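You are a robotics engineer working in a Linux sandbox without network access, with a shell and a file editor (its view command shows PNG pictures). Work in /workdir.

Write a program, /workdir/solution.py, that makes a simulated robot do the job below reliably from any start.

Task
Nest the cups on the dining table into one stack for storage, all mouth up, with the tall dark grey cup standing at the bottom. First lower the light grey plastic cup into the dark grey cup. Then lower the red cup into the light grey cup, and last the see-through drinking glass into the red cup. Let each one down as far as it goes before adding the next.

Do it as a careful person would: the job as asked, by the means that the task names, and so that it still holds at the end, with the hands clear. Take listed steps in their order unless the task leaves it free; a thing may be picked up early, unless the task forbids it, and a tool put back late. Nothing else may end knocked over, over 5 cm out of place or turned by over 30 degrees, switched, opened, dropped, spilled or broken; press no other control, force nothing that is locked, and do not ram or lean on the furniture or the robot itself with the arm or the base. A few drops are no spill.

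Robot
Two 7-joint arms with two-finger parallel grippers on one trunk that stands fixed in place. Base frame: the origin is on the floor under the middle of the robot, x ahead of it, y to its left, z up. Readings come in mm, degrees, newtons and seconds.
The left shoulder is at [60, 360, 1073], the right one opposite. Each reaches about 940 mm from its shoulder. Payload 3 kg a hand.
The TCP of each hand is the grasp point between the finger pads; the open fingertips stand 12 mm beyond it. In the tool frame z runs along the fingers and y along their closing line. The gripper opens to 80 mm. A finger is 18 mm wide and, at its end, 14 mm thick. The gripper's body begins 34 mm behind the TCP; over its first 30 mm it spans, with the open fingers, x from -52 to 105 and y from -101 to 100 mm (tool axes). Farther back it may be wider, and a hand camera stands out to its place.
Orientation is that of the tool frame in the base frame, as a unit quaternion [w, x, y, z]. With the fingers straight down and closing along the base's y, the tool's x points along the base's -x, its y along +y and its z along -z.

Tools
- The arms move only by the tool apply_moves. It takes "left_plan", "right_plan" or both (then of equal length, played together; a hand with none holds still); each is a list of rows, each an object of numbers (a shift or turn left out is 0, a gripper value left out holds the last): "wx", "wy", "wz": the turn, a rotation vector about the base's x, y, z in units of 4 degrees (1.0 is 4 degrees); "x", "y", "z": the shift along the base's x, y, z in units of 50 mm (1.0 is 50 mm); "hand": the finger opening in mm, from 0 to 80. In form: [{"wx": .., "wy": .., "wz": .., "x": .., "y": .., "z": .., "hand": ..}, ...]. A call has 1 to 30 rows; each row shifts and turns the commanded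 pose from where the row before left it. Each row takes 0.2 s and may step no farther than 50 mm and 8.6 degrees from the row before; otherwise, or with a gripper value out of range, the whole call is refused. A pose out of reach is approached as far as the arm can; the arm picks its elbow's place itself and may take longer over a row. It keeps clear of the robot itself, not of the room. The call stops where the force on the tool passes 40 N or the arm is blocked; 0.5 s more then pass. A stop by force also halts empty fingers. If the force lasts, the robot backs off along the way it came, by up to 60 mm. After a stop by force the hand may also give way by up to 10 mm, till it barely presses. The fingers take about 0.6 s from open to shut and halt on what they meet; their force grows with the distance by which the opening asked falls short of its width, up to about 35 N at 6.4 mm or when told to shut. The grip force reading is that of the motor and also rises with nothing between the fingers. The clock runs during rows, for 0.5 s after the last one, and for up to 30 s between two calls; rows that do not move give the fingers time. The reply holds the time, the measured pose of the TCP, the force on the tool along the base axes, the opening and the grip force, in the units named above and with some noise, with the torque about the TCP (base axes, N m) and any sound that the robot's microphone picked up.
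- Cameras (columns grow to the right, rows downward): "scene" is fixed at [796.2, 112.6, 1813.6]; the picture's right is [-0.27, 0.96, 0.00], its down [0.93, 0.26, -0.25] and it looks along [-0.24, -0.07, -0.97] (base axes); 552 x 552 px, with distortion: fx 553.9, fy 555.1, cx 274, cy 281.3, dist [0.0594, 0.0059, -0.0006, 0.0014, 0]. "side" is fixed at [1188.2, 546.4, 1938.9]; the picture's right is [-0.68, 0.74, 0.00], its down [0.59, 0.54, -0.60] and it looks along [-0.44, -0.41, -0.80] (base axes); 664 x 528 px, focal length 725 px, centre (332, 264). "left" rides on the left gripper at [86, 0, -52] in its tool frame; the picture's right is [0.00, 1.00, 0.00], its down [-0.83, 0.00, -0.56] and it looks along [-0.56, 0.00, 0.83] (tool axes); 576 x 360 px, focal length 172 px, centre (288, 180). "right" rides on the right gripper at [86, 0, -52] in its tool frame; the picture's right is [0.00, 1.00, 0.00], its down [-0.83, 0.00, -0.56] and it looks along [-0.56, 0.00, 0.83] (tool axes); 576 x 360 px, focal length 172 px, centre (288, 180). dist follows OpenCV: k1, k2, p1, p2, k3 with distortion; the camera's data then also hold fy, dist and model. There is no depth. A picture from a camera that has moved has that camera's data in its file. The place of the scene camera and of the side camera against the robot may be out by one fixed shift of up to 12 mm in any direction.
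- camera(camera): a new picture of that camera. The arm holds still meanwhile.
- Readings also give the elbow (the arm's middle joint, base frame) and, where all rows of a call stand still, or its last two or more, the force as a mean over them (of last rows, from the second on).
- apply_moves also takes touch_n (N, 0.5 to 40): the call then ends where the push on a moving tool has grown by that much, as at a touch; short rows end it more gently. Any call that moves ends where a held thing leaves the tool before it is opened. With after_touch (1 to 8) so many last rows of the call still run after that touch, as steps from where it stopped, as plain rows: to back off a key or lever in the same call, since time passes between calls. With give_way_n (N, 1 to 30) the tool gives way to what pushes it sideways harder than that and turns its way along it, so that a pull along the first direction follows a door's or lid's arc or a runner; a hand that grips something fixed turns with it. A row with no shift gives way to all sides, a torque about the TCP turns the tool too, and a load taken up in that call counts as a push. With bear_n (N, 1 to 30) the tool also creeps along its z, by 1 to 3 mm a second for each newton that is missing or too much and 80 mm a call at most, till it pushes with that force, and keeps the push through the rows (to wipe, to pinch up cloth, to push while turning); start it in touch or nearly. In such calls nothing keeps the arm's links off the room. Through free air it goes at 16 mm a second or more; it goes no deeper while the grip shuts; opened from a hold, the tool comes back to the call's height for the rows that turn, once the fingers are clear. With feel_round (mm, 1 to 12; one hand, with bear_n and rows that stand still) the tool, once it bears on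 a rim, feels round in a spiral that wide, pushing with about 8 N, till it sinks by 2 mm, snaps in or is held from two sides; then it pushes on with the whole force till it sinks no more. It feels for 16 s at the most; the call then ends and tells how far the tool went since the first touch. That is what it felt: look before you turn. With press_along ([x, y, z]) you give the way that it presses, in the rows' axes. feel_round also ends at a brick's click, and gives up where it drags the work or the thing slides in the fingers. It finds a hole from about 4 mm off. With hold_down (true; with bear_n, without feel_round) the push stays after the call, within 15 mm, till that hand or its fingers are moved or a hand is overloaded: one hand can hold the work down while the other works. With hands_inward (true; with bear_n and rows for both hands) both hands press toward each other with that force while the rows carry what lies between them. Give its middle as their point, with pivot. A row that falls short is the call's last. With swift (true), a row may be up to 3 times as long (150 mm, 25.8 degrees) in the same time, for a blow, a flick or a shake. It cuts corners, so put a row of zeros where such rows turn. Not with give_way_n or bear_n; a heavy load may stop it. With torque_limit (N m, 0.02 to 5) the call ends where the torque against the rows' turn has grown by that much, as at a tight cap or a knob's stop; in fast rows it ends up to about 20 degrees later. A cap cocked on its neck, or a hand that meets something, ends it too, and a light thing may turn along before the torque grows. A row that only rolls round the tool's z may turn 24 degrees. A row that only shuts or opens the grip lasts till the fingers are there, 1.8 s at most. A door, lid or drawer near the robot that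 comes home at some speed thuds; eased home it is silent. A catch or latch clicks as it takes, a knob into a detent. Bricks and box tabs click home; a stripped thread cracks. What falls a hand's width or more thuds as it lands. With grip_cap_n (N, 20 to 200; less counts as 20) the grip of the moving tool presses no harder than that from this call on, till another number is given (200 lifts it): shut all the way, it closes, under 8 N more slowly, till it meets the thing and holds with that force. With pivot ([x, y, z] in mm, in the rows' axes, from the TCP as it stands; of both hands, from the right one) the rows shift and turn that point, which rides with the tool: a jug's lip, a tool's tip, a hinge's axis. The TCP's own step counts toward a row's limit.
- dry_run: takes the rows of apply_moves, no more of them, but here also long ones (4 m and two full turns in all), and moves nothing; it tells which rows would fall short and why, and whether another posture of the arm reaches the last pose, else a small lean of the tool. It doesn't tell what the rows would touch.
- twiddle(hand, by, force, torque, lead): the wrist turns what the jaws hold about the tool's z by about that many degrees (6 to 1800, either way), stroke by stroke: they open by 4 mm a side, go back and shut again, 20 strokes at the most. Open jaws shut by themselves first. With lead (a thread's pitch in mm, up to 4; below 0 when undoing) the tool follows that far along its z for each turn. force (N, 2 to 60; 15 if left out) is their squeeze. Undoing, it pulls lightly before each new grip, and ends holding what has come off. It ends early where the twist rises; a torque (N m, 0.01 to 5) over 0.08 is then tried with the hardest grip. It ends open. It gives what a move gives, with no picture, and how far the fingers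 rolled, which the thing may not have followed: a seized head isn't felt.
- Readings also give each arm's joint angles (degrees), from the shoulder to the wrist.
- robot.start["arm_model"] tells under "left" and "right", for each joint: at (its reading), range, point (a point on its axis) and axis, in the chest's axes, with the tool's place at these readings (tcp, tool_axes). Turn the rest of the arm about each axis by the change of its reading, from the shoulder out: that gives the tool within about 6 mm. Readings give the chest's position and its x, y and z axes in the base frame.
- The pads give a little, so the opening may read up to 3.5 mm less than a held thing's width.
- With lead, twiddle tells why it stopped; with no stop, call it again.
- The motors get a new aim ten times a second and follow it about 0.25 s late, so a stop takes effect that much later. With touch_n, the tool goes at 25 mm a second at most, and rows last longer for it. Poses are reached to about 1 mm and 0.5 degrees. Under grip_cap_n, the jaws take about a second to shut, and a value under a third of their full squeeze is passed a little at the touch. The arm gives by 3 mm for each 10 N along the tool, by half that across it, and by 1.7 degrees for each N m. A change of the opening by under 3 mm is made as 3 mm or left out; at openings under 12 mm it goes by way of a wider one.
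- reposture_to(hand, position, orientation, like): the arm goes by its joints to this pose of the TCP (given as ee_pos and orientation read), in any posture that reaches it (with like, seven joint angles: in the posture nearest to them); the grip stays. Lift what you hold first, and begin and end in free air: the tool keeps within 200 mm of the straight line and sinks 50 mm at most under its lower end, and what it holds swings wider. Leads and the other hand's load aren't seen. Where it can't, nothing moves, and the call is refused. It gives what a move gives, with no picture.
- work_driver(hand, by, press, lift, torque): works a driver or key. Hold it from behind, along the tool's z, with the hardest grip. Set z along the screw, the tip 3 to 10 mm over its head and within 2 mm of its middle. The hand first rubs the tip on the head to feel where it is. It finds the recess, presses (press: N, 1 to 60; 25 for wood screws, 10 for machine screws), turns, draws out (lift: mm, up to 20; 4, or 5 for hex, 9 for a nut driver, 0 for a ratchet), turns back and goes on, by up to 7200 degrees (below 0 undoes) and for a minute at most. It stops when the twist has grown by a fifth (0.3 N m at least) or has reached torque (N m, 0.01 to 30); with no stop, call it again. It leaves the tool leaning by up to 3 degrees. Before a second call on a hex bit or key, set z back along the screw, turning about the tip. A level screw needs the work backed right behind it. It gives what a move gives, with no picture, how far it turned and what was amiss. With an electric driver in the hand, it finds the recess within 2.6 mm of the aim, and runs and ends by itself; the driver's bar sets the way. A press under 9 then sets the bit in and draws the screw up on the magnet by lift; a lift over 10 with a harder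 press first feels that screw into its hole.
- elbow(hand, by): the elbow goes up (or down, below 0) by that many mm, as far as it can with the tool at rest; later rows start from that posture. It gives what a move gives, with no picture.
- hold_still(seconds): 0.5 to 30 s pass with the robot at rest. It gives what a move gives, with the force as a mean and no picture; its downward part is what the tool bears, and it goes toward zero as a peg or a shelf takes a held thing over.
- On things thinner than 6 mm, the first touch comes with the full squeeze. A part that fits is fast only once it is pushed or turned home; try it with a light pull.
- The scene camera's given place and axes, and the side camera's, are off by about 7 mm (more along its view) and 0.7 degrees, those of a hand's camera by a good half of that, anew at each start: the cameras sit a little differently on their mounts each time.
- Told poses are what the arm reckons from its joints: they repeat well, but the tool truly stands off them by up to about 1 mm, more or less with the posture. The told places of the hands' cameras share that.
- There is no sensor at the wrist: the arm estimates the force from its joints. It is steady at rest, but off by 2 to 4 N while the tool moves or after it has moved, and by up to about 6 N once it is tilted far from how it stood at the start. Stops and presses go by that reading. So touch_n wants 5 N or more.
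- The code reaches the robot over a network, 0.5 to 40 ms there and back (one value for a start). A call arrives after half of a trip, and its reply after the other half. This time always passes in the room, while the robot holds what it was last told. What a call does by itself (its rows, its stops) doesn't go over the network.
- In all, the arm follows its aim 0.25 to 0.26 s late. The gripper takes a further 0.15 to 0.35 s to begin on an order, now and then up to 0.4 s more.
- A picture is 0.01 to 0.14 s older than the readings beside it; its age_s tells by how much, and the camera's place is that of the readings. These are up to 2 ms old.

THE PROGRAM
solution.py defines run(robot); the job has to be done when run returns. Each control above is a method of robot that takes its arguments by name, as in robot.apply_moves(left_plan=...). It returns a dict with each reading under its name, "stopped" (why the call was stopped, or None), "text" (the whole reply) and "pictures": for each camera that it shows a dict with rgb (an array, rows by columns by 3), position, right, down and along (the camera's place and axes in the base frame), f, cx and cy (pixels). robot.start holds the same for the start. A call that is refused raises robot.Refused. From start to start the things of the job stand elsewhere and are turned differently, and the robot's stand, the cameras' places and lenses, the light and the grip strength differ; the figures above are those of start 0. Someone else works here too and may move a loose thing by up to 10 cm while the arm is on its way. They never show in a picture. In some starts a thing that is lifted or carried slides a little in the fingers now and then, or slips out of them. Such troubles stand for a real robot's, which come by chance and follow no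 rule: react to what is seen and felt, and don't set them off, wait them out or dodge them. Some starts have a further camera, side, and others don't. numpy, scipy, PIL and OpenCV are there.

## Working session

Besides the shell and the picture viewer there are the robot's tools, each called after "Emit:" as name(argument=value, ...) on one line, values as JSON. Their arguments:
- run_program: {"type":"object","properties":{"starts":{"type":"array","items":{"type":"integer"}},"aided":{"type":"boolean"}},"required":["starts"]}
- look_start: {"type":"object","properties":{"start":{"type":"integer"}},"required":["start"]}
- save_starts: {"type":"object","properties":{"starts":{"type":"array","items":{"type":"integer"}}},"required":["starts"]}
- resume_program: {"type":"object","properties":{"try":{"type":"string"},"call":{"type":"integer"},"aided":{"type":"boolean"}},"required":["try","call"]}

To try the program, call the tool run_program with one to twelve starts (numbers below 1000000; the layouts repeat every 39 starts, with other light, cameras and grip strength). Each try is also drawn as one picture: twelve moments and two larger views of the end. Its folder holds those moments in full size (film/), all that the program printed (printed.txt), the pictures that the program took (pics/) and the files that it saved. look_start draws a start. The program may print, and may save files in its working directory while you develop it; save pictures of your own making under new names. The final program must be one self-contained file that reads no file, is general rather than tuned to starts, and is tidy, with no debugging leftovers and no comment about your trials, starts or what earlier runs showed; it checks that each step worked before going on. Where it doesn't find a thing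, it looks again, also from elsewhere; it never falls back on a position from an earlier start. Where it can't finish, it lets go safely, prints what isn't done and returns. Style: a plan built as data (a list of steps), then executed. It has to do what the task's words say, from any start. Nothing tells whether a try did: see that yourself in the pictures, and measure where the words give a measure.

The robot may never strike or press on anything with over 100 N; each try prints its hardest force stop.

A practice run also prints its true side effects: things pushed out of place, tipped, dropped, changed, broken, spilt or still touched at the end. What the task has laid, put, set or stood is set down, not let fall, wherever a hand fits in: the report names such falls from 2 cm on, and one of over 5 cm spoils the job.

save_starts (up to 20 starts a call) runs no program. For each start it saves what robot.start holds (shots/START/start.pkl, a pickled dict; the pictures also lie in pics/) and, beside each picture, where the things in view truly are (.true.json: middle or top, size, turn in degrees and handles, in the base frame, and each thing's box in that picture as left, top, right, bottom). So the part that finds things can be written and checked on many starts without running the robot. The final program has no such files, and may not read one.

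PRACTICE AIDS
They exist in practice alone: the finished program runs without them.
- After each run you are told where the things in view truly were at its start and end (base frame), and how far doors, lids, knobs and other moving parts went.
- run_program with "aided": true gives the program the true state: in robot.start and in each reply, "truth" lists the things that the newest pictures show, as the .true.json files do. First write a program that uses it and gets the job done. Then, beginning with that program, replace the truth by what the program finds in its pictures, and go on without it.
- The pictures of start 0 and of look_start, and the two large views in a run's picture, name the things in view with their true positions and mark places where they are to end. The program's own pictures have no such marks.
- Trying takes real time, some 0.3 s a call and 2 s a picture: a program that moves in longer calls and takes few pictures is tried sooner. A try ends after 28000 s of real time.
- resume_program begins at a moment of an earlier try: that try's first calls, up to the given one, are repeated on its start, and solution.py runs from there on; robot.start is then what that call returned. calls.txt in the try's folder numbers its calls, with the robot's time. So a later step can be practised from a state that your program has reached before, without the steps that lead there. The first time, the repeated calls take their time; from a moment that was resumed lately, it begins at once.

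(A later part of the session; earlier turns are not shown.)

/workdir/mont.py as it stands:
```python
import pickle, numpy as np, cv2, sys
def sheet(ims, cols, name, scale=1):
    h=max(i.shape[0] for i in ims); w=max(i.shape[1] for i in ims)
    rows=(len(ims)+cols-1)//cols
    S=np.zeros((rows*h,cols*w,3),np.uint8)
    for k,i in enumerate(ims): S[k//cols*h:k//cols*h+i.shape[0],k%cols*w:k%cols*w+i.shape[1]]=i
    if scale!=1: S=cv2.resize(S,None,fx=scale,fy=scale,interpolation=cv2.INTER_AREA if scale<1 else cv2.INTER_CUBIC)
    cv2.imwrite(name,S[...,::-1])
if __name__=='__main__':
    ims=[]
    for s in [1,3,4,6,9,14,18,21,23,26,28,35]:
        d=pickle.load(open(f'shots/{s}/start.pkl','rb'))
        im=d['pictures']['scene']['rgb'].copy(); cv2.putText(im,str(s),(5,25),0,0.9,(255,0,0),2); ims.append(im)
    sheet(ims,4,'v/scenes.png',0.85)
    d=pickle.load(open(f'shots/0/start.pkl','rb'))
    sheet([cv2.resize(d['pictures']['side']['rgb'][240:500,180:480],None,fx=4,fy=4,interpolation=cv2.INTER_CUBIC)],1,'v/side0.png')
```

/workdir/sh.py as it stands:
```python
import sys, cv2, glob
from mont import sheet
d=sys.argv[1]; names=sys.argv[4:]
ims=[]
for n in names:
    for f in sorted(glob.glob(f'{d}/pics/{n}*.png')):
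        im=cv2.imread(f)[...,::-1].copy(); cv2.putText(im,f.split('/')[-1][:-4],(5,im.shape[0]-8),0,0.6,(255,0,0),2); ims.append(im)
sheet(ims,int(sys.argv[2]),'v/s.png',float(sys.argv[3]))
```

View /workdir/v/s.png

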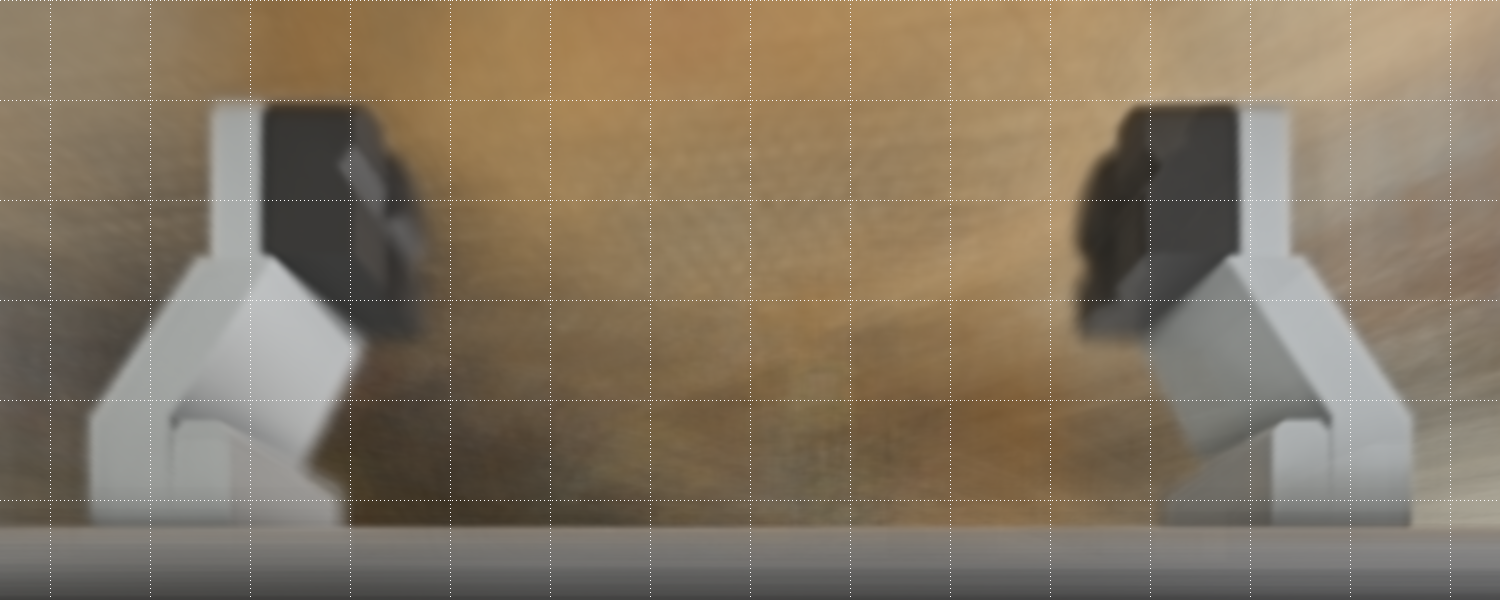

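```bash
cd /workdir; cat > solution.py <<'E'
from dataclasses import dataclass, replace
import numpy as np
from scipy.spatial.transform import Rotation

UP = np.array([0.0, 0.0, 1.0])
DOWN = Rotation.from_quat([0, 1, 0, 0])
SHOULDER = {"left": np.array([60.0, 360.0, 1073.0]), "right": np.array([60.0, -360.0, 1073.0])}
HANDED = {"left": -1, "right": 1}
TABLE=760

@dataclass(frozen=True)
class Cup:
    name: str
    height: float
    mouth: float
    foot: float
    wall: float
    grip_depth: float = 0.0
    @property
    def taper(self): return np.degrees(np.arctan2(self.mouth - self.foot, self.height))

DARK = Cup("dark", 128, 41, 34, 2.5)
LIGHT = Cup("light", 108, 41, 33, 2.5, 12)
RED = Cup("red", 90, 41.5, 32, 2.5, 10)
GLASS = Cup("glass", 105, 35, 33, 2.5, 12)

def turn(axis, degrees): return Rotation.from_euler(axis, degrees, degrees=True)
def azimuth(side, point):
    d = point - SHOULDER[side]
    return np.degrees(np.arctan2(d[1], d[0]))

@dataclass(frozen=True)
class Pose:
    at: np.ndarray
    yaw: float
    lean: Rotation
    @property
    def rotation(self): return turn("z", self.yaw) * self.lean * DOWN
    def shifted(self, by): return replace(self, at=self.at + by)
    def at_height(self, z): return self.shifted((z - self.at[2]) * UP)

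def wrist_of(side, pose):
    along = pose.rotation.apply(UP)
    flange = pose.at - 207 * along
    back = SHOULDER[side] - flange
    back -= (back @ along) * along
    return flange + 88 * back / np.linalg.norm(back)
def stretch(side, pose): return np.linalg.norm(wrist_of(side, pose) - SHOULDER[side])

def clearance(side, pose, opening, points):
    local = pose.rotation.inv().apply(points - pose.at)
    local[:, 1] = np.abs(local[:, 1])
    h = opening / 2
    boxes = [((-10, h, -8), (10, h + 15, 12)), ((-11, h, -34), (11, h + 27, -8)),
             ((-35, 0, -110), (35, 102, -34)), ((-55, 0, -290), (55, 55, -50)), ((35, 0, -110), (108, 30, -34))]
    gaps = [np.linalg.norm(np.maximum(np.maximum(lo - local, local - hi), 0), axis=1).min() for lo, hi in np.array(boxes, float)]
    w = wrist_of(side, pose)
    arm = w + np.linspace(-.1, .4, 8)[:, None] * (SHOULDER[side] - w)
    gaps.append(np.linalg.norm(points[:, None] - arm, axis=2).min() - 70)
    return min(gaps)

def column(rim, r):
    a = np.linspace(0, 2 * np.pi, 24, endpoint=False)
    ring = np.stack([np.cos(a), np.sin(a), 0 * a], 1) * r
    return np.concatenate([rim + ring - d * UP for d in np.arange(0, rim[2] - TABLE - 40, 15)])

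def grasp_pose(cup, rim, yaw, pitch, wall):
    depth = min(cup.grip_depth, (29 - cup.mouth * np.sin(np.radians(abs(pitch)))) / np.cos(np.radians(pitch)))
    out = wall * (cup.mouth - cup.wall / 2 - depth * np.tan(np.radians(cup.taper)))
    return Pose(rim + turn("z", yaw).apply([0, out, -depth]), yaw, turn("x", -wall * cup.taper) * turn("y", -pitch))

def run(robot):
    st = {'r': robot.start}
    rims = {}
    def truth(r, tag=None):
        s = ''
        for t in r.get('truth', []):
            if 'size' in t and ('cup' in t['name'] or 'glass' in t['name']):
                c = {128: DARK, 108: LIGHT, 90: RED, 105: GLASS}[round(max(t['size']))]
                rims[c] = np.array(t['centre']) + UP * c.height / 2
                s += f" {c.name[0].upper()}{[int(v) for v in rims[c]]}t{t['tilt']}"
        return s
    def pose(a):
        r = st['r']; q = r[a + '_orientation']; R = Rotation.from_quat([*q[1:], q[0]]); at = np.array(r[a + '_ee_pos'])
        y = R.apply([0, 1, 0]); yaw = np.degrees(np.arctan2(-y[0], y[1]))
        mid = azimuth(a, at) + 45 * HANDED[a]
        yaw = mid + (yaw - mid + 180) % 360 - 180
        return Pose(at, yaw, turn('z', -yaw) * R * DOWN.inv())
    def rows(p0, ways, step):
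        out = []
        for p1 in ways:
            tilt = (p1.lean * p0.lean.inv()).as_rotvec()
            ang = abs(p1.yaw - p0.yaw) + np.degrees(np.linalg.norm(tilt))
            n = int(np.ceil(max(np.linalg.norm(p1.at - p0.at) / step, ang / (step / 5), 1e-3)))
            last = p0
            for t in np.arange(1, n + 1) / n:
                p = Pose(p0.at + t * (p1.at - p0.at), p0.yaw + t * (p1.yaw - p0.yaw), Rotation.from_rotvec(t * tilt) * p0.lean)
                d = (p.at - last.at) / 50; w = (p.rotation * last.rotation.inv()).as_rotvec(degrees=True) / 4
                out.append(dict(zip(('x', 'y', 'z', 'wx', 'wy', 'wz'), map(float, (*d, *w))))); last = p
            p0 = p1
        return out
    def call(a, rs, tag='', **k):
        r = robot.apply_moves(**{a + '_plan': rs}, **k); st['r'] = r
        extra = [l for l in r['text'].split('\n') if not l.startswith(('left', 'right', 'chest', 'time'))]
        print(f"{r['time_s']:6.1f}", a[0], tag, r[a + '_ee_pos'], r[a + '_ft_force'], r[a + '_opening'], r[a + '_gripper_force'], r['stopped'] or '', truth(r), extra or '')
        return r
    def go(a, ways, step=40, tag='', hand=None, **k):
        rs = rows(pose(a), ways, step)
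        if hand is not None: rs[0]['hand'] = hand
        for i in range(0, len(rs), 30):
            r = call(a, rs[i:i + 30], tag, **k)
            if r['stopped']: break
        e = np.linalg.norm(pose(a).at - ways[-1].at)
        if e > 3 and not r['stopped']: print('   short', round(e, 1), r[a + '_joint angles'])
        return r
    def look(*cams):
        for c in cams: print('       look', c, truth(robot.camera(camera=c)))
    def pulled(a, p):
        d = (p.at - SHOULDER[a]) * (1, 1, 0); n = np.linalg.norm(d)
        return p.shifted(-d / n * max(0, n - 620))
    def route(a, goal, z):
        p = pose(a); top = p.at_height(max(z, p.at[2])); over = goal.at_height(max(z, goal.at[2]))
        return [top, pulled(a, top), pulled(a, over), over, goal] if abs(goal.yaw - p.yaw) > 40 else [top, over, goal]
    def park(a):
        yaw = -25 * HANDED[a]
        go(a, route(a, Pose(SHOULDER[a] + turn('z', yaw).apply([400, 0, 110]), yaw, Rotation.identity()), top() + 70), tag='park')
    def top(): return max(r[2] for r in rims.values())
    def strain(a, p):
        s = stretch(a, p); swing = (p.yaw - azimuth(a, p.at)) * HANDED[a]
        if s > 712 or s < 260 or not -100 < swing < 192: return np.inf
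        return max(0, s - 650) ** 2 / 500 + abs(swing - 20) / 150
    def carried(g, rim, target, yaw):
        return Pose(target + turn('z', yaw - g.yaw).apply(g.at - rim), yaw, g.lean)
    def choose(cup, into, arms):
        pts = np.concatenate([column(r, c.mouth) for c, r in rims.items() if c != cup]); out = []
        seat = rims[into] + 40 * UP; over = rims[into] + (cup.height + 25) * UP
        for a in arms:
            for swing in range(-90, 181, 15):
                for pitch in (0, 10, -10, 20, -20, -30, -38, -45) if cup == GLASS else (0, 10, -10, 20, -20, -30):
                    for wall in (0,) if cup == GLASS else (1, -1):
                        g = grasp_pose(cup, rims[cup], azimuth(a, rims[cup]) + swing * HANDED[a], pitch, wall)
                        cost = max(strain(a, g), strain(a, g.shifted((over[2] - rims[cup][2]) * UP))) + abs(pitch + 3) / 10
                        if cost > 50: continue
                        gap = clearance(a, g, 80 if cup == GLASS else 32, pts)
                        if gap < 5: continue
                        cost += max(0, 35 - gap) ** 2 / 120
                        c2, yaw = min((max(strain(a, carried(g, rims[cup], t, y)) for t in (seat, over)) + abs(y - g.yaw) / 200, y) for y in (g.yaw, azimuth(a, seat) + swing * HANDED[a]))
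                        out.append((cost + c2, a, swing, pitch, wall, gap, g, yaw))
        out.sort(key=lambda o: o[0])
        for o in out[:12]:
            a, g, yaw = o[1], o[6], o[7]; hi = g.shifted((over[2] - rims[cup][2]) * UP)
            rs = rows(pose(a), route(a, g, top() + 70) + [hi, carried(g, rims[cup], over, yaw), carried(g, rims[cup], seat, yaw)], 200)
            d = robot.dry_run(**{a + '_plan': rs})
            print('   choice', np.round(o[0], 1), o[1:5], round(o[5]), round(stretch(a, g)), round(stretch(a, hi)), round(stretch(a, carried(g, rims[cup], over, yaw))), d['text'][:200])
            if 'fall short' not in d['text'] or 'no row' in d['text']: return a, g, yaw
        raise RuntimeError('no grasp')
    print(truth(robot.start))
    park('left'); park('right'); last = None
    for cup, into in ((LIGHT, DARK), (RED, LIGHT), (GLASS, RED)):
      for attempt in range(3):
        for k in range(4):
            was = rims[cup].copy()
            a, g, yaw = choose(cup, into, ('left', 'right'))
            if last not in (None, a): park(last)
            last = a
            go(a, route(a, g.at_height(top() + 70), top() + 70), tag='high', hand=80 if cup == GLASS else 32); look(a)
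            if np.linalg.norm(rims[cup] - was) > 3: continue
            go(a, [g.shifted(50 * UP)], 25, tag='hover'); look(a)
            if np.linalg.norm(rims[cup] - was) < 3: break
        go(a, [g], 10, tag='down', touch_n=6)
        call(a, [dict(hand=0)], 'shut', grip_cap_n=200)
        go(a, [g.shifted(20 * UP)], 10, tag='lift20'); look(a)
        over = rims[into] + (cup.height + 25) * UP
        go(a, [g.shifted((over[2] - was[2]) * UP)], 25, tag='lift'); look(a)
        if abs(rims[cup][2] - over[2]) > 40: call(a, [dict(hand=32)]); look('scene'); continue
        for k in range(3):
            t = rims[into].copy()
            here = pose(a); go(a, [carried(here, rims[cup], t + (cup.height + 25) * UP, yaw)], 25, tag='carry'); look(a)
            if np.linalg.norm((rims[into] - rims[cup])[:2]) < 2.5 or abs(rims[cup][2] - over[2]) > 40: break
        if abs(rims[cup][2] - over[2]) > 40: call(a, [dict(hand=32)]); look('scene'); continue
        go(a, [pose(a).shifted(-50 * UP)], 10, tag='enter', touch_n=6); look(a)
        r = call(a, [dict(z=-2 / 50)] * 30, 'seat', touch_n=6)
        call(a, [{}] * 3, 'still'); look(a)
        call(a, [dict(hand=80 if cup == GLASS else 26)], 'open')
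        go(a, [pose(a).shifted(55 * UP)], 15, tag='away'); look(a)
        break
      if rims[cup][2]<900: return
    park(last); look('scene')
E
```

```text
(no output)
```

Emit:
run_program(starts=[0,24,21], aided=true)

```text
start 0: the program crashed; ended at 30 s after 35 calls; force stops 0; side effects: none; picture: runs/004_start0/film.png
truly, at the start (base frame, mm): plastic cup middle [714.0, 23.0, 814.0], turned -61.0 degrees; tall plastic cup middle [573.0, 78.0, 824.0], turned 160.0 degrees; plastic cup middle [803.0, 235.0, 805.0], turned -17.0 degrees; drinking glass middle [809.0, -49.0, 813.0], turned 107.0 degrees; lid middle [735.0, 370.0, 816.0], turned 135.0 degrees; modelling clay tub middle [735.0, 370.0, 789.0], turned 135.0 degrees; charging cable middle [650.0, 399.0, 740.0]; bottle cap middle [450.0, 148.0, 767.0], turned 135.0 degrees
truly, at the end (base frame, mm): plastic cup middle [575.0, 77.0, 887.0], turned -52.0 degrees; tall plastic cup middle [575.0, 77.0, 824.0], turned 162.0 degrees; plastic cup middle [803.0, 235.0, 805.0], turned -17.0 degrees; drinking glass middle [809.0, -49.0, 813.0], turned 107.0 degrees; bottle cap middle [450.0, 148.0, 767.0], turned 135.0 degrees; screwdriver middle [883.0, 87.0, 771.0], turned -97.0 degrees; door key middle [852.0, 56.0, 762.0], turned 145.0 degrees; lid middle [735.0, 370.0, 816.0], turned 135.0 degrees; modelling clay tub middle [735.0, 370.0, 789.0], turned 135.0 degrees; charging cable middle [650.0, 399.0, 740.0]
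truly, parts that move: keyboard delete key slides from 0 (shut) to 2 (open) mm: -0 at the start, -0 to -0 on the way, -0 at the end; keyboard zero key slides from 0 (shut) to 2 (open) mm: -0 at the start, -0 to -0 on the way, -0 at the end; keyboard nine key slides from 0 (shut) to 2 (open) mm: -0 at the start, -0 to -0 on the way, -0 at the end; keyboard eight key slides from 0 (shut) to 2 (open) mm: -0 at the start, -0 to -0 on the way, -0 at the end; keyboard p key slides from 0 (shut) to 2 (open) mm: -0 at the start, -0 to -0 on the way, -0 at the end; keyboard o key slides from 0 (shut) to 2 (open) mm: -0 at the start, -0 to -0 on the way, -0 at the end; keyboard seven key slides from 0 (shut) to 2 (open) mm: -0 at the start, -0 to -0 on the way, -0 at the end
ith the tool turned by [-
   choice 1.1 ('left', 90, 0, -1) 112 606 628 475 left hand would fall short: row 12, 13 (row 12: the arm would meet the other arm; short by 61.0 mm and 0.0 degrees; no clear posture reaches the last pose from here; it does with the tool turned by [-
   choice 1.2 ('left', 60, -10, -1) 78 634 658 525 left hand would fall short: row 11, 12 (row 11: the arm would meet the other arm; short by 134.0 mm and 0.0 degrees; no clear posture reaches the last pose from here)
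   choice 1.2 ('left', -45, 0, 1) 129 625 647 490 left hand would fall short: row 9, 10 (row 9: the arm would meet the other arm; short by 58.0 mm and 4.0 degrees; no clear posture reaches the last pose from here; it does with the tool turned by [-29
   choice 1.2 ('left', -30, 0, 1) 139 638 661 503 left hand would fall short: row 9, 10 (row 9: the arm would meet the other arm; short by 58.0 mm and 4.0 degrees; no clear posture reaches the last pose from here; it does with the tool turned by [-11
   choice 1.3 ('left', 75, -10, -1) 81 619 642 506 left hand would fall short: row 12, 13 (row 12: the arm would meet the other arm; short by 118.0 mm and 0.0 degrees; no clear posture reaches the last pose from here; it does with the tool turned by [
   choice 1.3 ('left', 105, 0, -1) 123 608 631 471 left hand would fall short: row 12, 13 (row 12: the arm would meet the other arm; short by 46.0 mm and 0.0 degrees; no clear posture reaches the last pose from here; it does with the tool turned by [-
   choice 1.4 ('left', 30, 10, -1) 77 609 627 484 left hand would fall short: row 10, 11, 12 (row 10: the arm would meet the other arm; short by 36.0 mm and 0.0 degrees; no clear posture reaches the last pose from here; it does with the tool turned b
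   choice 1.4 ('left', -60, 0, 1) 118 615 637 480 left hand would fall short: row 9, 10 (row 9: the arm would meet the other arm; short by 44.0 mm and 3.0 degrees; no clear posture reaches the last pose from here; it does with the tool turned by [-4.
Traceback (most recent call last):
  File "solution.py", line 163, in run
    a, g, yaw = choose(cup, into, ('left', 'right'))
                ~~~~~~^^^^^^^^^^^^^^^^^^^^^^^^^^^^^^
  File "solution.py", line 156, in choose
    raise RuntimeError('no grasp')
RuntimeError: no grasp

start 24: the program ran to its end; ended at 42 s after 44 calls; force stops 0; side effects: none; picture: runs/004_start24/film.png
truly, at the start (base frame, mm): plastic cup middle [649.0, 123.0, 814.0], turned 57.0 degrees; tall plastic cup middle [486.0, 161.0, 824.0], turned 135.0 degrees; plastic cup middle [697.0, 330.0, 805.0], turned 17.0 degrees; drinking glass middle [919.0, -175.0, 813.0], turned 55.0 degrees; bottle cap middle [379.0, 219.0, 767.0], turned 135.0 degrees; lid middle [664.0, 440.0, 816.0], turned 135.0 degrees; door key middle [781.0, 127.0, 762.0], turned 145.0 degrees; screwdriver middle [813.0, 158.0, 771.0], turned -97.0 degrees
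truly, at the end (base frame, mm): plastic cup middle [572.0, 242.0, 797.0], turned 46.0 degrees; tall plastic cup middle [486.0, 161.0, 824.0], turned 135.0 degrees; plastic cup middle [697.0, 330.0, 805.0], turned 17.0 degrees; drinking glass middle [919.0, -175.0, 813.0], turned 55.0 degrees; lid middle [664.0, 440.0, 816.0], turned 135.0 degrees; modelling clay tub middle [664.0, 440.0, 789.0], turned 135.0 degrees; bottle cap middle [379.0, 219.0, 767.0], turned 135.0 degrees; charging cable middle [579.0, 470.0, 740.0]; screwdriver middle [813.0, 158.0, 771.0], turned -97.0 degrees; door key middle [781.0, 127.0, 762.0], turned 145.0 degrees
truly, parts that move: keyboard delete key slides from 0 (shut) to 2 (open) mm: -0 at the start, -0 to -0 on the way, -0 at the end; keyboard zero key slides from 0 (shut) to 2 (open) mm: -0 at the start, -0 to -0 on the way, -0 at the end; keyboard enter key slides from 0 (shut) to 2 (open) mm: -0 at the start, -0 to -0 on the way, -0 at the end; keyboard nine key slides from 0 (shut) to 2 (open) mm: -0 at the start, -0 to -0 on the way, -0 at the end; keyboard p key slides from 0 (shut) to 2 (open) mm: -0 at the start, -0 to -0 on the way, -0 at the end; keyboard eight key slides from 0 (shut) to 2 (open) mm: -0 at the start, -0 to -0 on the way, -0 at the end
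]t0 R[697, 330, 850]t0 G[919, -175, 865]t0 
       look left  L[576, 238, 851]t86 D[486, 161, 888]t0 R[697, 330, 850]t0 G[919, -175, 865]t0
  30.1 l lift [588.5, 281.5, 1009.5] [0.6, -1.1, 0.2] 0.0 24.1   L[577, 240, 851]t86 D[486, 161, 888]t0 R[697, 330, 850]t0 G[919, -175, 865]t0 
       look left  L[577, 240, 851]t86 D[486, 161, 888]t0 R[697, 330, 850]t0 G[919, -175, 865]t0
  31.3 l  [588.8, 282.0, 1009.2] [0.4, -0.1, -0.1] 32.0 0.1   L[578, 240, 851]t86 D[486, 161, 888]t0 R[697, 330, 850]t0 G[919, -175, 865]t0 
       look scene  L[578, 240, 851]t86 D[486, 161, 888]t0 R[697, 330, 850]t0 G[919, -175, 865]t0
   choice 1.7 ('left', -15, -10, 1) 27 469 493 436 every row is in reach
  32.7 l high [576.1, 278.1, 957.9] [1.2, -0.6, 0.4] 32.0 0.1   L[578, 240, 851]t86 D[486, 161, 888]t0 R[697, 330, 850]t0 G[919, -175, 865]t0 
       look left  L[578, 240, 851]t86 D[486, 161, 888]t0 R[697, 330, 850]t0 G[919, -175, 865]t0
  33.9 l hover [576.9, 278.9, 889.0] [0.8, -0.2, 0.5] 32.0 0.0   L[578, 240, 851]t86 D[486, 161, 888]t0 R[697, 330, 850]t0 G[919, -175, 865]t0 
       look left  L[578, 240, 851]t86 D[486, 161, 888]t0 R[697, 330, 850]t0 G[919, -175, 865]t0
  36.5 l down [577.4, 278.9, 846.1] [0.7, -0.1, 1.9] 32.0 0.1 stopped in row 6 (left hand): the force on the tool changed by as much as was asked; the commanded pose now lies on the row's line, as far along as the tool got  L[577, 240, 851]t86 D[486, 161, 888]t0 R[697, 330, 850]t0 G[919, -175, 865]t0 ["stopped in row 6 (left hand): the force on the tool changed by as much as was asked; the commanded pose now lies on the row's line, as far along as the tool got"]
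  37.8 l shut [577.3, 278.8, 846.1] [0.1, -0.5, 1.0] 0.0 23.9   L[571, 240, 851]t86 D[486, 161, 888]t0 R[697, 330, 850]t0 G[919, -175, 865]t0 
  38.7 l lift20 [576.6, 279.1, 858.9] [0.4, -0.6, 0.5] 0.0 24.7   L[571, 241, 851]t86 D[486, 161, 888]t0 R[697, 330, 850]t0 G[919, -175, 865]t0 
       look left  L[572, 241, 851]t86 D[486, 161, 888]t0 R[697, 330, 850]t0 G[919, -175, 865]t0
  40.7 l lift [576.5, 279.5, 1008.5] [-0.4, -1.2, 0.4] 0.0 24.6   L[572, 242, 851]t86 D[486, 161, 888]t0 R[697, 330, 850]t0 G[919, -175, 865]t0 
       look left  L[572, 242, 851]t86 D[486, 161, 888]t0 R[697, 330, 850]t0 G[919, -175, 865]t0
  41.8 l  [576.5, 279.4, 1008.4] [-0.3, -1.2, 0.7] 32.0 0.0   L[572, 242, 851]t86 D[486, 161, 888]t0 R[697, 330, 850]t0 G[919, -175, 865]t0 
       look scene  L[572, 242, 851]t86 D[486, 161, 888]t0 R[697, 330, 850]t0 G[919, -175, 865]t0

start 21: the program ran to its end; ended at 80 s after 67 calls; force stops 0; side effects: none; picture: runs/004_start21/film.png
truly, at the start (base frame, mm): plastic cup middle [494.0, -442.0, 814.0], turned 179.0 degrees; tall plastic cup middle [456.0, -319.0, 824.0], turned -121.0 degrees; plastic cup middle [610.0, -361.0, 805.0], turned 150.0 degrees; drinking glass middle [493.0, -542.0, 813.0], turned 28.0 degrees; bottle cap middle [373.0, -164.0, 767.0], turned 90.0 degrees
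truly, at the end (base frame, mm): plastic cup middle [458.0, -319.0, 897.0], turned -175.0 degrees; tall plastic cup middle [458.0, -319.0, 824.0], turned -121.0 degrees; plastic cup middle [458.0, -319.0, 947.0], turned 153.0 degrees; drinking glass middle [457.0, -320.0, 989.0], turned 28.0 degrees
truly, parts that move: keyboard delete key slides from 0 (shut) to 2 (open) mm: -0 at the start, -0 to -0 on the way, -0 at the end; keyboard zero key slides from 0 (shut) to 2 (open) mm: -0 at the start, -0 to -0 on the way, -0 at the end; keyboard nine key slides from 0 (shut) to 2 (open) mm: -0 at the start, -0 to -0 on the way, -0 at the end; keyboard enter key slides from 0 (shut) to 2 (open) mm: -0 at the start, -0 to -0 on the way, -0 at the end; keyboard p key slides from 0 (shut) to 2 (open) mm: -0 at the start, -0 to -0 on the way, -0 at the end; keyboard eight key slides from 0 (shut) to 2 (open) mm: -0 at the start, -0 to -0 on the way, -0 at the end; keyboard shift key slides from 0 (shut) to 2 (open) mm: -0 at the start, -0 to -0 on the way, -0 at the end; keyboard seven key slides from 0 (shut) to 2 (open) mm: -0 at the start, -0 to -0 on the way, -0 at the end
93.0, -541.7, 853.9] [-0.2, -0.4, 0.0] 69.0 38.2   L[457, -319, 951]t0 D[457, -319, 888]t0 R[458, -319, 999]t0 G[493, -542, 865]t0 
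  61.9 r lift20 [493.2, -541.5, 873.2] [0.8, 0.4, -3.4] 69.0 38.2   L[457, -319, 951]t0 D[457, -319, 888]t0 R[458, -319, 999]t0 G[494, -542, 884]t0 
       look right  L[457, -319, 951]t0 D[457, -319, 888]t0 R[458, -319, 999]t0 G[494, -542, 884]t0
  64.4 r lift [492.7, -541.8, 1117.4] [1.5, -0.3, -2.4] 69.0 37.6   L[457, -319, 951]t0 D[457, -319, 888]t0 R[458, -319, 999]t0 G[493, -542, 1128]t0 
       look right  L[457, -319, 951]t0 D[457, -319, 888]t0 R[458, -319, 999]t0 G[493, -542, 1128]t0
  67.0 r carry [458.6, -319.4, 1117.4] [0.3, -0.8, -0.2] 69.0 37.7   L[457, -319, 951]t0 D[457, -319, 888]t0 R[458, -319, 999]t0 G[459, -319, 1128]t1 
       look right  L[457, -319, 951]t0 D[457, -319, 888]t0 R[458, -319, 999]t0 G[459, -319, 1128]t1
  69.5 r enter [458.3, -319.7, 1067.5] [-0.9, 0.7, -1.5] 69.0 37.4   L[457, -319, 951]t0 D[457, -319, 888]t0 R[458, -319, 999]t0 G[459, -320, 1078]t1 
       look right  L[457, -319, 951]t0 D[457, -319, 888]t0 R[458, -319, 999]t0 G[459, -320, 1078]t1
  74.3 r seat [458.0, -319.1, 1030.2] [0.7, 0.7, 0.2] 69.0 37.8 stopped in row 21 (right hand): the force on the tool changed by as much as was asked; the commanded pose now lies on the row's line, as far along as the tool got  L[458, -319, 951]t1 D[458, -319, 888]t0 R[459, -319, 992]t1 G[459, -319, 1041]t1 ["stopped in row 21 (right hand): the force on the tool changed by as much as was asked; the commanded pose now lies on the row's line, as far along as the tool got"]
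  75.4 r still [457.9, -319.1, 1030.6] [0.9, 0.7, -0.7] 69.0 38.2   L[458, -319, 951]t1 D[458, -319, 888]t0 R[459, -319, 992]t1 G[459, -319, 1041]t1 
       look right  L[458, -319, 951]t1 D[458, -319, 888]t0 R[459, -319, 992]t1 G[459, -319, 1041]t1
  76.5 r open [458.0, -319.1, 1030.7] [1.0, 0.2, 0.8] 79.9 0.0   L[458, -319, 951]t1 D[458, -319, 888]t0 R[459, -319, 992]t1 G[457, -320, 1041]t4 
  77.8 r away [458.1, -319.5, 1085.8] [0.5, 1.0, 0.0] 79.9 0.1   L[458, -319, 951]t1 D[458, -319, 888]t0 R[458, -319, 992]t1 G[457, -320, 1041]t4 
       look right  L[458, -319, 951]t1 D[458, -319, 888]t0 R[458, -319, 992]t1 G[457, -320, 1041]t4
  80.0 r park [423.1, -528.7, 1182.9] [0.6, 2.0, -0.4] 79.9 0.0   L[458, -319, 951]t1 D[458, -319, 888]t0 R[458, -319, 992]t1 G[457, -320, 1041]t4 
       look scene  L[458, -319, 951]t1 D[458, -319, 888]t0 R[458, -319, 992]t1 G[457, -320, 1041]t4
```

```bash
cd /workdir; for s in 24 21; do echo == $s; sed -e 's/the force on the tool changed[^L]*//; s/\["stopped.*//' runs/004_start$s/printed.txt | grep -v "  look" | cut -c1-210 | head -$((s==24?16:45)); done
```

```text
== 24
 L[649, 123, 868]t0 D[486, 161, 888]t0 R[697, 330, 850]t0 G[919, -175, 865]t0
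   2.1 l park [422.9, 529.6, 1182.6] [1.0, -0.8, -0.6] 80.0 0.1   L[649, 123, 868]t0 D[486, 161, 888]t0 R[697, 330, 850]t0 G[919, -175, 865]t0 
   5.8 r park [422.4, -529.9, 1183.2] [0.2, 2.6, 0.2] 80.0 0.1   L[649, 123, 868]t0 D[486, 161, 888]t0 R[697, 330, 850]t0 G[919, -175, 865]t0 
   choice 0.3 ('left', 15, 0, 1) 45 563 581 424 every row is in reach
  10.5 l high [672.8, 153.8, 958.1] [1.4, 0.0, 1.2] 32.5 0.1   L[649, 123, 868]t0 D[486, 161, 888]t0 R[697, 330, 850]t0 G[919, -175, 865]t0 
  11.7 l hover [671.8, 154.5, 905.9] [-0.7, -1.2, 0.4] 32.5 0.1   L[649, 123, 868]t0 D[486, 161, 888]t0 R[697, 330, 850]t0 G[919, -175, 865]t0 
  14.2 l down [672.0, 154.4, 856.0] [0.1, -0.4, 1.3] 32.5 0.1   L[649, 123, 868]t0 D[486, 161, 888]t0 R[697, 330, 850]t0 G[919, -175, 865]t0 
  15.3 l shut [672.0, 154.6, 856.5] [0.0, -0.5, 2.7] 5.4 30.9   L[649, 123, 868]t0 D[486, 161, 888]t0 R[697, 330, 850]t0 G[919, -175, 865]t0 
  16.2 l lift20 [672.3, 153.1, 875.3] [-0.5, -0.6, -0.6] 5.3 30.9   L[650, 122, 887]t1 D[486, 161, 888]t0 R[697, 330, 850]t0 G[919, -175, 865]t0 
  18.0 l lift [672.3, 154.3, 1009.7] [0.4, -0.5, -0.4] 0.0 21.0 stopped in row 6 (left hand): the held thing left the tool; the commanded pose is now the measured one  L[584, 233, 855]t81 D[486, 161, 888]t0 R[6
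  19.1 l  [672.2, 154.3, 1009.7] [0.5, -0.6, 0.0] 32.0 0.0   L[594, 245, 851]t86 D[486, 161, 888]t0 R[697, 330, 850]t0 G[919, -175, 865]t0 
   choice 0.8 ('left', -15, 0, 1) 37 447 468 397 every row is in reach
  21.2 l high [591.7, 282.9, 958.2] [0.3, -1.6, 0.5] 32.0 0.2   L[590, 243, 851]t86 D[486, 161, 888]t0 R[697, 330, 850]t0 G[919, -175, 865]t0 
   choice 0.8 ('left', -15, 0, 1) 34 444 465 397 every row is in reach
  22.4 l high [588.2, 281.7, 957.8] [0.8, -1.2, -0.1] 32.0 0.1   L[590, 243, 851]t86 D[486, 161, 888]t0 R[697, 330, 850]t0 G[919, -175, 865]t0 
  23.6 l hover [587.8, 281.9, 889.8] [0.8, -0.6, -0.3] 32.0 0.0   L[590, 243, 851]t86 D[486, 161, 888]t0 R[697, 330, 850]t0 G[919, -175, 865]t0 
== 21
 L[494, -442, 868]t0 D[456, -319, 888]t0 R[610, -361, 850]t0 G[493, -542, 865]t0
   4.0 l park [423.3, 529.4, 1182.5] [0.1, -1.2, 0.2] 79.9 0.0   L[494, -442, 868]t0 D[456, -319, 888]t0 R[610, -361, 850]t0 G[493, -542, 865]t0 
   5.7 r park [422.1, -529.0, 1182.7] [0.2, 1.8, -1.9] 79.9 0.1   L[494, -442, 868]t0 D[456, -319, 888]t0 R[610, -361, 850]t0 G[493, -542, 865]t0 
   choice 1.7 ('right', 90, -10, -1) 31 409 435 402 every row is in reach
  10.5 r high [531.4, -449.7, 958.4] [0.3, 0.5, 0.6] 31.7 0.0   L[494, -442, 868]t0 D[456, -319, 888]t0 R[610, -361, 850]t0 G[493, -542, 865]t0 
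  11.6 r hover [532.7, -448.7, 905.7] [-0.3, 0.7, 0.2] 31.7 0.1   L[494, -442, 868]t0 D[456, -319, 888]t0 R[610, -361, 850]t0 G[493, -542, 865]t0 
  14.2 r down [531.8, -449.2, 856.2] [0.8, -1.0, 0.6] 31.7 0.1   L[494, -442, 868]t0 D[456, -319, 888]t0 R[610, -361, 850]t0 G[493, -542, 865]t0 
  15.5 r shut [531.9, -449.2, 856.2] [0.8, -0.9, 0.4] 3.6 37.5   L[494, -445, 868]t0 D[456, -319, 888]t0 R[610, -361, 850]t0 G[493, -542, 865]t0 
  16.4 r lift20 [532.0, -449.7, 875.9] [0.8, 0.1, -1.0] 3.6 38.3   L[495, -446, 888]t0 D[456, -319, 888]t0 R[610, -361, 850]t0 G[493, -542, 865]t0 
  18.1 r lift [531.7, -449.2, 1009.7] [-0.7, 0.5, 0.8] 3.6 38.1   L[494, -445, 1021]t0 D[456, -319, 888]t0 R[610, -361, 850]t0 G[493, -542, 865]t0 
  19.9 r carry [493.9, -322.9, 1008.8] [0.3, 0.8, -0.7] 3.6 38.5   L[456, -319, 1021]t0 D[456, -319, 888]t0 R[610, -361, 850]t0 G[493, -542, 865]t0 
  22.4 r enter [494.1, -322.8, 959.4] [1.7, 1.2, 0.6] 3.6 38.0   L[457, -319, 971]t0 D[456, -319, 888]t0 R[610, -361, 850]t0 G[493, -542, 865]t0 
  25.4 r seat [494.9, -322.6, 940.2] [1.0, 1.2, 0.6] 3.6 37.9 stopped in row 12 (right hand): L[457, -319, 952]t0 D[457, -319, 888]t0 R[610, -361, 850]t0 G[493, -542, 865]t0 
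  26.5 r still [494.8, -322.6, 940.3] [0.9, 1.2, 0.9] 3.6 37.6   L[457, -319, 952]t0 D[457, -319, 888]t0 R[610, -361, 850]t0 G[493, -542, 865]t0 
  27.7 r open [494.8, -322.6, 940.3] [0.8, 1.2, 0.8] 25.7 0.1   L[457, -319, 952]t1 D[457, -319, 888]t0 R[610, -361, 850]t0 G[493, -542, 865]t0 
  29.0 r away [494.3, -323.1, 995.7] [0.8, 0.3, 0.4] 25.7 0.1   L[457, -319, 952]t1 D[457, -319, 888]t0 R[610, -361, 850]t0 G[493, -542, 865]t0 
   choice 0.3 ('right', 15, 0, -1) 40 481 518 383 every row is in reach
  32.4 r high [620.1, -399.4, 1021.6] [0.4, 1.4, 1.3] 31.7 0.0   L[457, -319, 952]t1 D[457, -319, 888]t0 R[610, -361, 850]t0 G[493, -542, 865]t0 
  34.4 r hover [620.0, -398.7, 889.8] [1.1, -0.9, 0.9] 31.7 0.1   L[457, -319, 952]t1 D[457, -319, 888]t0 R[610, -361, 850]t0 G[493, -542, 865]t0 
  36.9 r down [620.4, -398.5, 840.1] [0.4, -0.2, -0.3] 31.7 0.0   L[457, -319, 952]t1 D[457, -319, 888]t0 R[610, -361, 850]t0 G[493, -542, 865]t0 
  38.4 r shut [620.4, -398.5, 840.2] [0.3, 0.1, 0.0] 4.3 37.9   L[457, -319, 952]t1 D[457, -319, 888]t0 R[609, -363, 850]t0 G[493, -542, 865]t0 
  39.3 r lift20 [620.1, -399.4, 859.8] [-0.9, 0.9, -0.2] 4.3 38.1   L[457, -319, 952]t1 D[457, -319, 888]t0 R[609, -363, 869]t0 G[493, -542, 865]t0 
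  41.5 r lift [619.9, -398.3, 1056.9] [1.3, 0.6, -1.5] 4.3 37.4   L[457, -319, 952]t1 D[457, -319, 888]t0 R[608, -363, 1066]t1 G[493, -542, 865]t0 
  43.5 r carry [472.3, -352.6, 1057.8] [-0.6, 0.7, -0.4] 4.3 38.1   L[457, -319, 952]t1 D[457, -319, 888]t0 R[457, -318, 1067]t0 G[493, -542, 865]t0 
  46.1 r enter [472.1, -352.8, 1007.8] [1.3, 0.6, -0.3] 4.3 38.1   L[457, -319, 952]t1 D[457, -319, 888]t0 R[457, -318, 1017]t0 G[493, -542, 865]t0 
  48.9 r seat [472.8, -353.3, 990.1] [-1.0, -0.1, 0.5] 4.3 37.7 stopped in row 11 (right hand): L[458, -319, 951]t0 D[458, -319, 888]t0 R[458, -319, 1000]t0 G[493, -542, 865]t0 
  50.0 r still [472.9, -353.3, 990.1] [-0.9, 0.1, 0.3] 4.3 37.7   L[458, -319, 951]t0 D[458, -319, 888]t0 R[458, -319, 1000]t0 G[493, -542, 865]t0 
  51.5 r open [471.7, -353.1, 990.1] [-0.8, 0.7, 0.8] 26.1 0.0   L[457, -319, 951]t0 D[457, -319, 888]t0 R[458, -319, 999]t0 G[493, -542, 865]t0 
  52.8 r away [472.3, -352.6, 1046.0] [1.4, 0.1, 0.9] 26.1 0.1   L[457, -319, 951]t0 D[457, -319, 888]t0 R[458, -319, 999]t0 G[493, -542, 865]t0 
   choice 0.5 ('right', 30, 0, 0) 82 382 457 401 every row is in reach
  54.9 r high [493.0, -542.3, 1068.2] [-0.7, 0.3, 0.0] 79.9 0.1   L[457, -319, 951]t0 D[457, -319, 888]t0 R[458, -319, 999]t0 G[493, -542, 865]t0 
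  56.8 r hover [492.7, -542.6, 903.4] [0.2, 0.4, 0.8] 79.9 0.1   L[457, -319, 951]t0 D[457, -319, 888]t0 R[458, -319, 999]t0 G[493, -542, 865]t0 
  59.4 r down [492.7, -541.6, 853.9] [-0.7, 0.0, 0.8] 79.9 0.1   L[457, -319, 951]t0 D[457, -319, 888]t0 R[458, -319, 999]t0 G[493, -542, 865]t0 
  61.0 r shut [493.0, -541.7, 853.9] [-0.2, -0.4, 0.0] 69.0 38.2   L[457, -319, 951]t0 D[457, -319, 888]t0 R[458, -319, 999]t0 G[493, -542, 865]t0 
  61.9 r lift20 [493.2, -541.5, 873.2] [0.8, 0.4, -3.4] 69.0 38.2   L[457, -319, 951]t0 D[457, -319, 888]t0 R[458, -319, 999]t0 G[494, -542, 884]t0 
  64.4 r lift [492.7, -541.8, 1117.4] [1.5, -0.3, -2.4] 69.0 37.6   L[457, -319, 951]t0 D[457, -319, 888]t0 R[458, -319, 999]t0 G[493, -542, 1128]t0 
  67.0 r carry [458.6, -319.4, 1117.4] [0.3, -0.8, -0.2] 69.0 37.7   L[457, -319, 951]t0 D[457, -319, 888]t0 R[458, -319, 999]t0 G[459, -319, 1128]t1 
  69.5 r enter [458.3, -319.7, 1067.5] [-0.9, 0.7, -1.5] 69.0 37.4   L[457, -319, 951]t0 D[457, -319, 888]t0 R[458, -319, 999]t0 G[459, -320, 1078]t1 
  74.3 r seat [458.0, -319.1, 1030.2] [0.7, 0.7, 0.2] 69.0 37.8 stopped in row 21 (right hand): L[458, -319, 951]t1 D[458, -319, 888]t0 R[459, -319, 992]t1 G[459, -319, 1041]t1 
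  75.4 r still [457.9, -319.1, 1030.6] [0.9, 0.7, -0.7] 69.0 38.2   L[458, -319, 951]t1 D[458, -319, 888]t0 R[459, -319, 992]t1 G[459, -319, 1041]t1 
  76.5 r open [458.0, -319.1, 1030.7] [1.0, 0.2, 0.8] 79.9 0.0   L[458, -319, 951]t1 D[458, -319, 888]t0 R[459, -319, 992]t1 G[457, -320, 1041]t4 
  77.8 r away [458.1, -319.5, 1085.8] [0.5, 1.0, 0.0] 79.9 0.1   L[458, -319, 951]t1 D[458, -319, 888]t0 R[458, -319, 992]t1 G[457, -320, 1041]t4 
  80.0 r park [423.1, -528.7, 1182.9] [0.6, 2.0, -0.4] 79.9 0.0   L[458, -319, 951]t1 D[458, -319, 888]t0 R[458, -319, 992]t1 G[457, -320, 1041]t4 
```

```bash
cd /workdir; grep -n "lift" runs/004_start24/printed.txt | head -3; ls runs/004_start24/pics | grep png | tr '\n' ' '; python3 sh.py runs/004_start24 3 1.1 $(ls runs/004_start24/pics | grep png | sed -n '5,10p' | cut -c1-3)
```

```text
11:  16.2 l lift20 [672.3, 153.1, 875.3] [-0.5, -0.6, -0.6] 5.3 30.9   L[650, 122, 887]t1 D[486, 161, 888]t0 R[697, 330, 850]t0 G[919, -175, 865]t0 
13:  18.0 l lift [672.3, 154.3, 1009.7] [0.4, -0.5, -0.4] 0.0 21.0 stopped in row 6 (left hand): the held thing left the tool; the commanded pose is now the measured one  L[584, 233, 855]t81 D[486, 161, 888]t0 R[697, 330, 850]t0 G[919, -175, 865]t0 ['heard: thud', 'stopped in row 6 (left hand): the held thing left the tool; the commanded pose is now the measured one']
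27:  28.2 l lift20 [587.9, 281.6, 858.8] [0.0, -0.2, 0.6] 0.0 24.5   L[576, 238, 851]t86 D[486, 161, 888]t0 R[697, 330, 850]t0 G[919, -175, 865]t0 
000_left.png 000_right.png 000_scene.png 000_side.png 006_left.png 009_left.png 013_left.png 016_left.png 018_scene.png 021_left.png 024_left.png 026_left.png 031_left.png 033_left.png 036_scene.png 039_left.png 041_left.png 046_left.png 048_left.png 051_scene.png 
```

View /workdir/v/s.png

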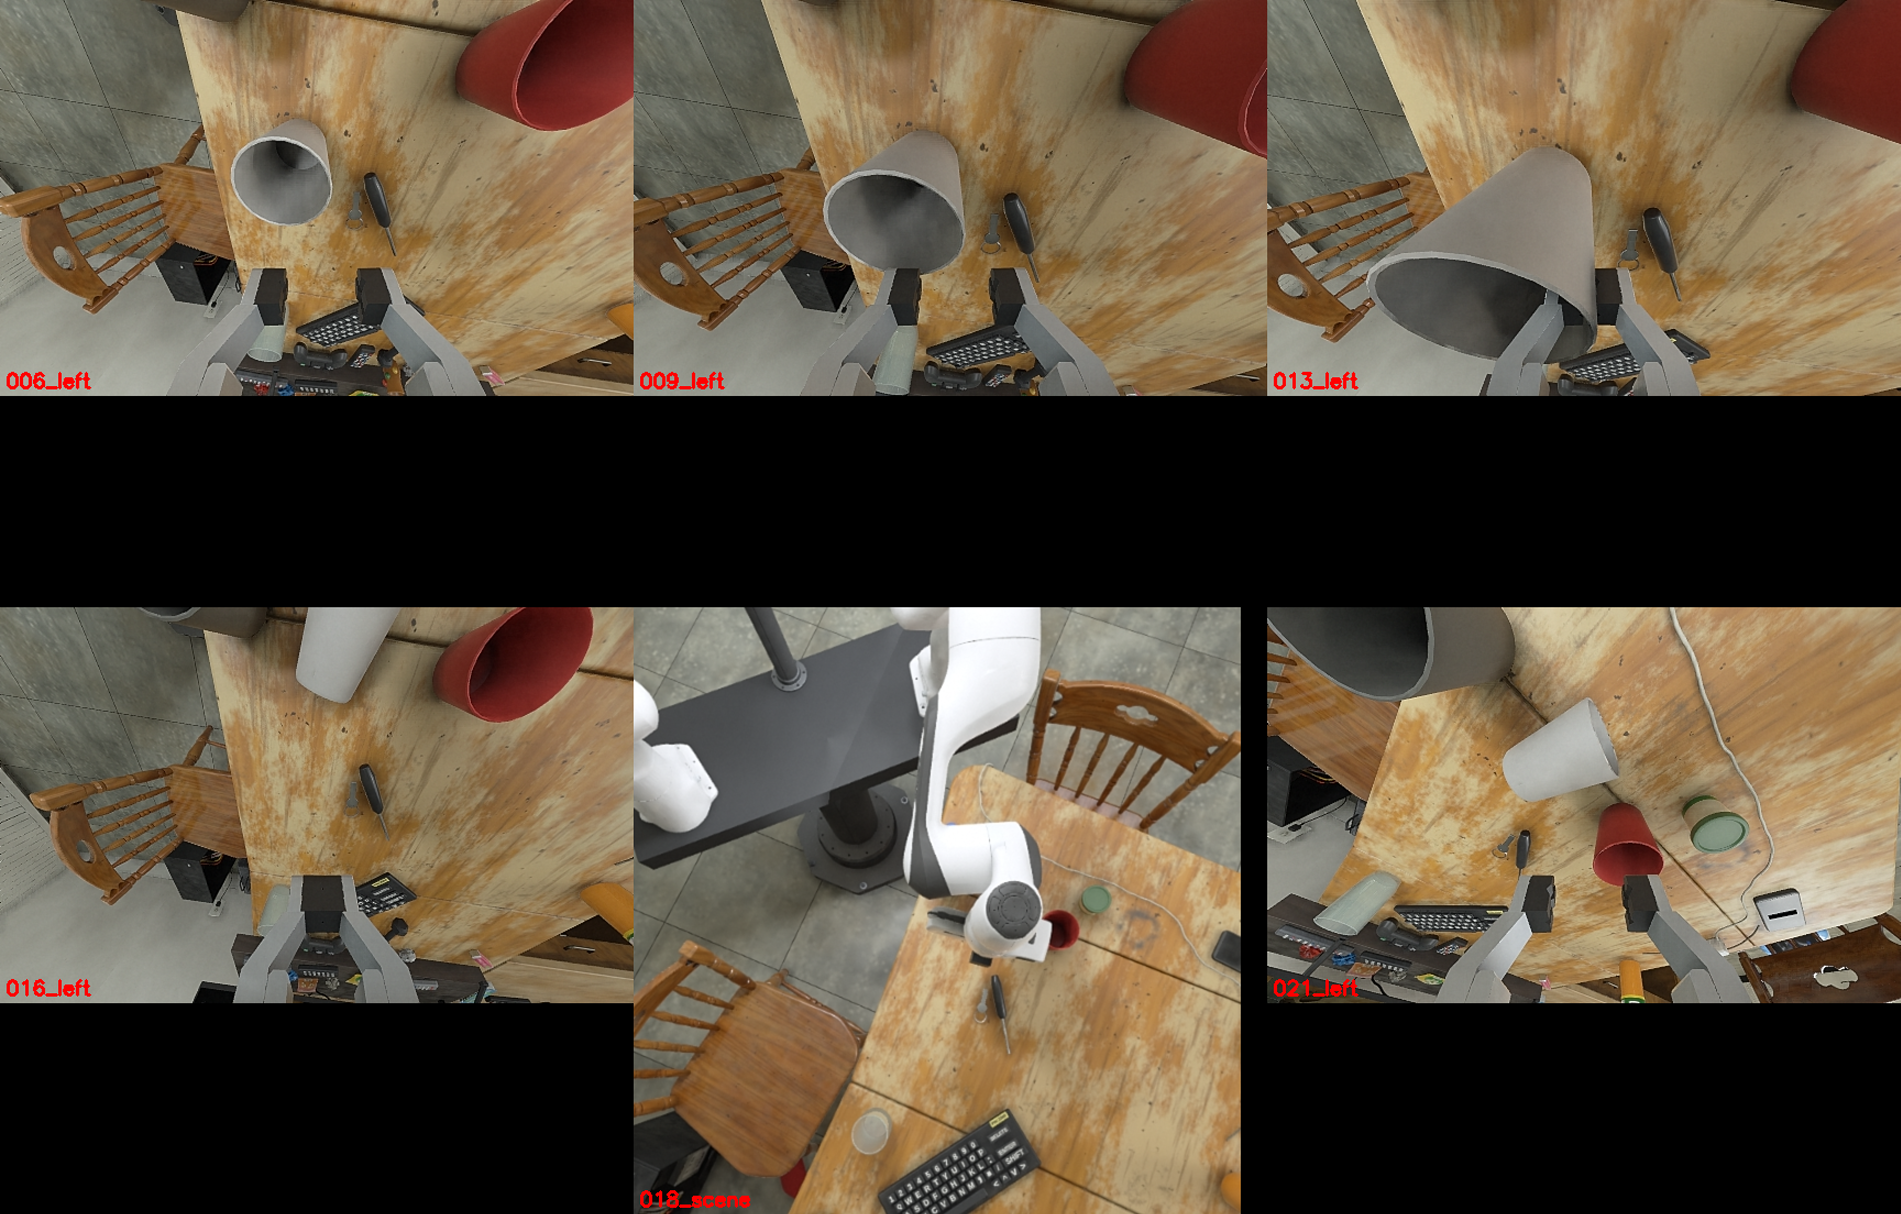

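```bash
cd /workdir; python3 - <<'E'
s=open('solution.py').read()
s=s.replace("def run(robot):\n","def run(robot):\n    import builtins\n    log=open('log.txt','w')\n    def print(*a): builtins.print(*a,file=log,flush=True)\n")
s=s.replace("r['stopped'] or '', truth(r), extra or '')","(r['stopped'] or '')[:70], truth(r), [e for e in extra if 'stopped' not in e] or '')")
s=s.replace("""            a, g, yaw = o[1], o[6], o[7]; hi""","""            if st.get('last') not in (None,o[1]): park(st['last'])
            st['last']=o[1]
            a, g, yaw = o[1], o[6], o[7]; hi""")
s=s.replace("            if last not in (None, a): park(last)\n","")
s=s.replace("        for k in range(4):\n","        if st.get('tilt',{}).get(cup,0)>20: look('scene'); builtins.print('TIPPED',cup.name); return\n        for k in range(4):\n")
s=s.replace("                s += f","                st.setdefault('tilt',{})[c]=t['tilt']\n                s += f")
s=s.replace("        call(a, [{}] * 3, 'still'); look(a)\n","""        for k in range(10):
            r=call(a, [dict(z=-2/50),{},{},{}], 'push')
            if r[a+'_ft_force'][2]>12: break
        call(a,[dict(z=2.5/50),{}],'ease'); look(a)
""")
open('solution.py','w').write(s)
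E
```

```text
(no output)
```

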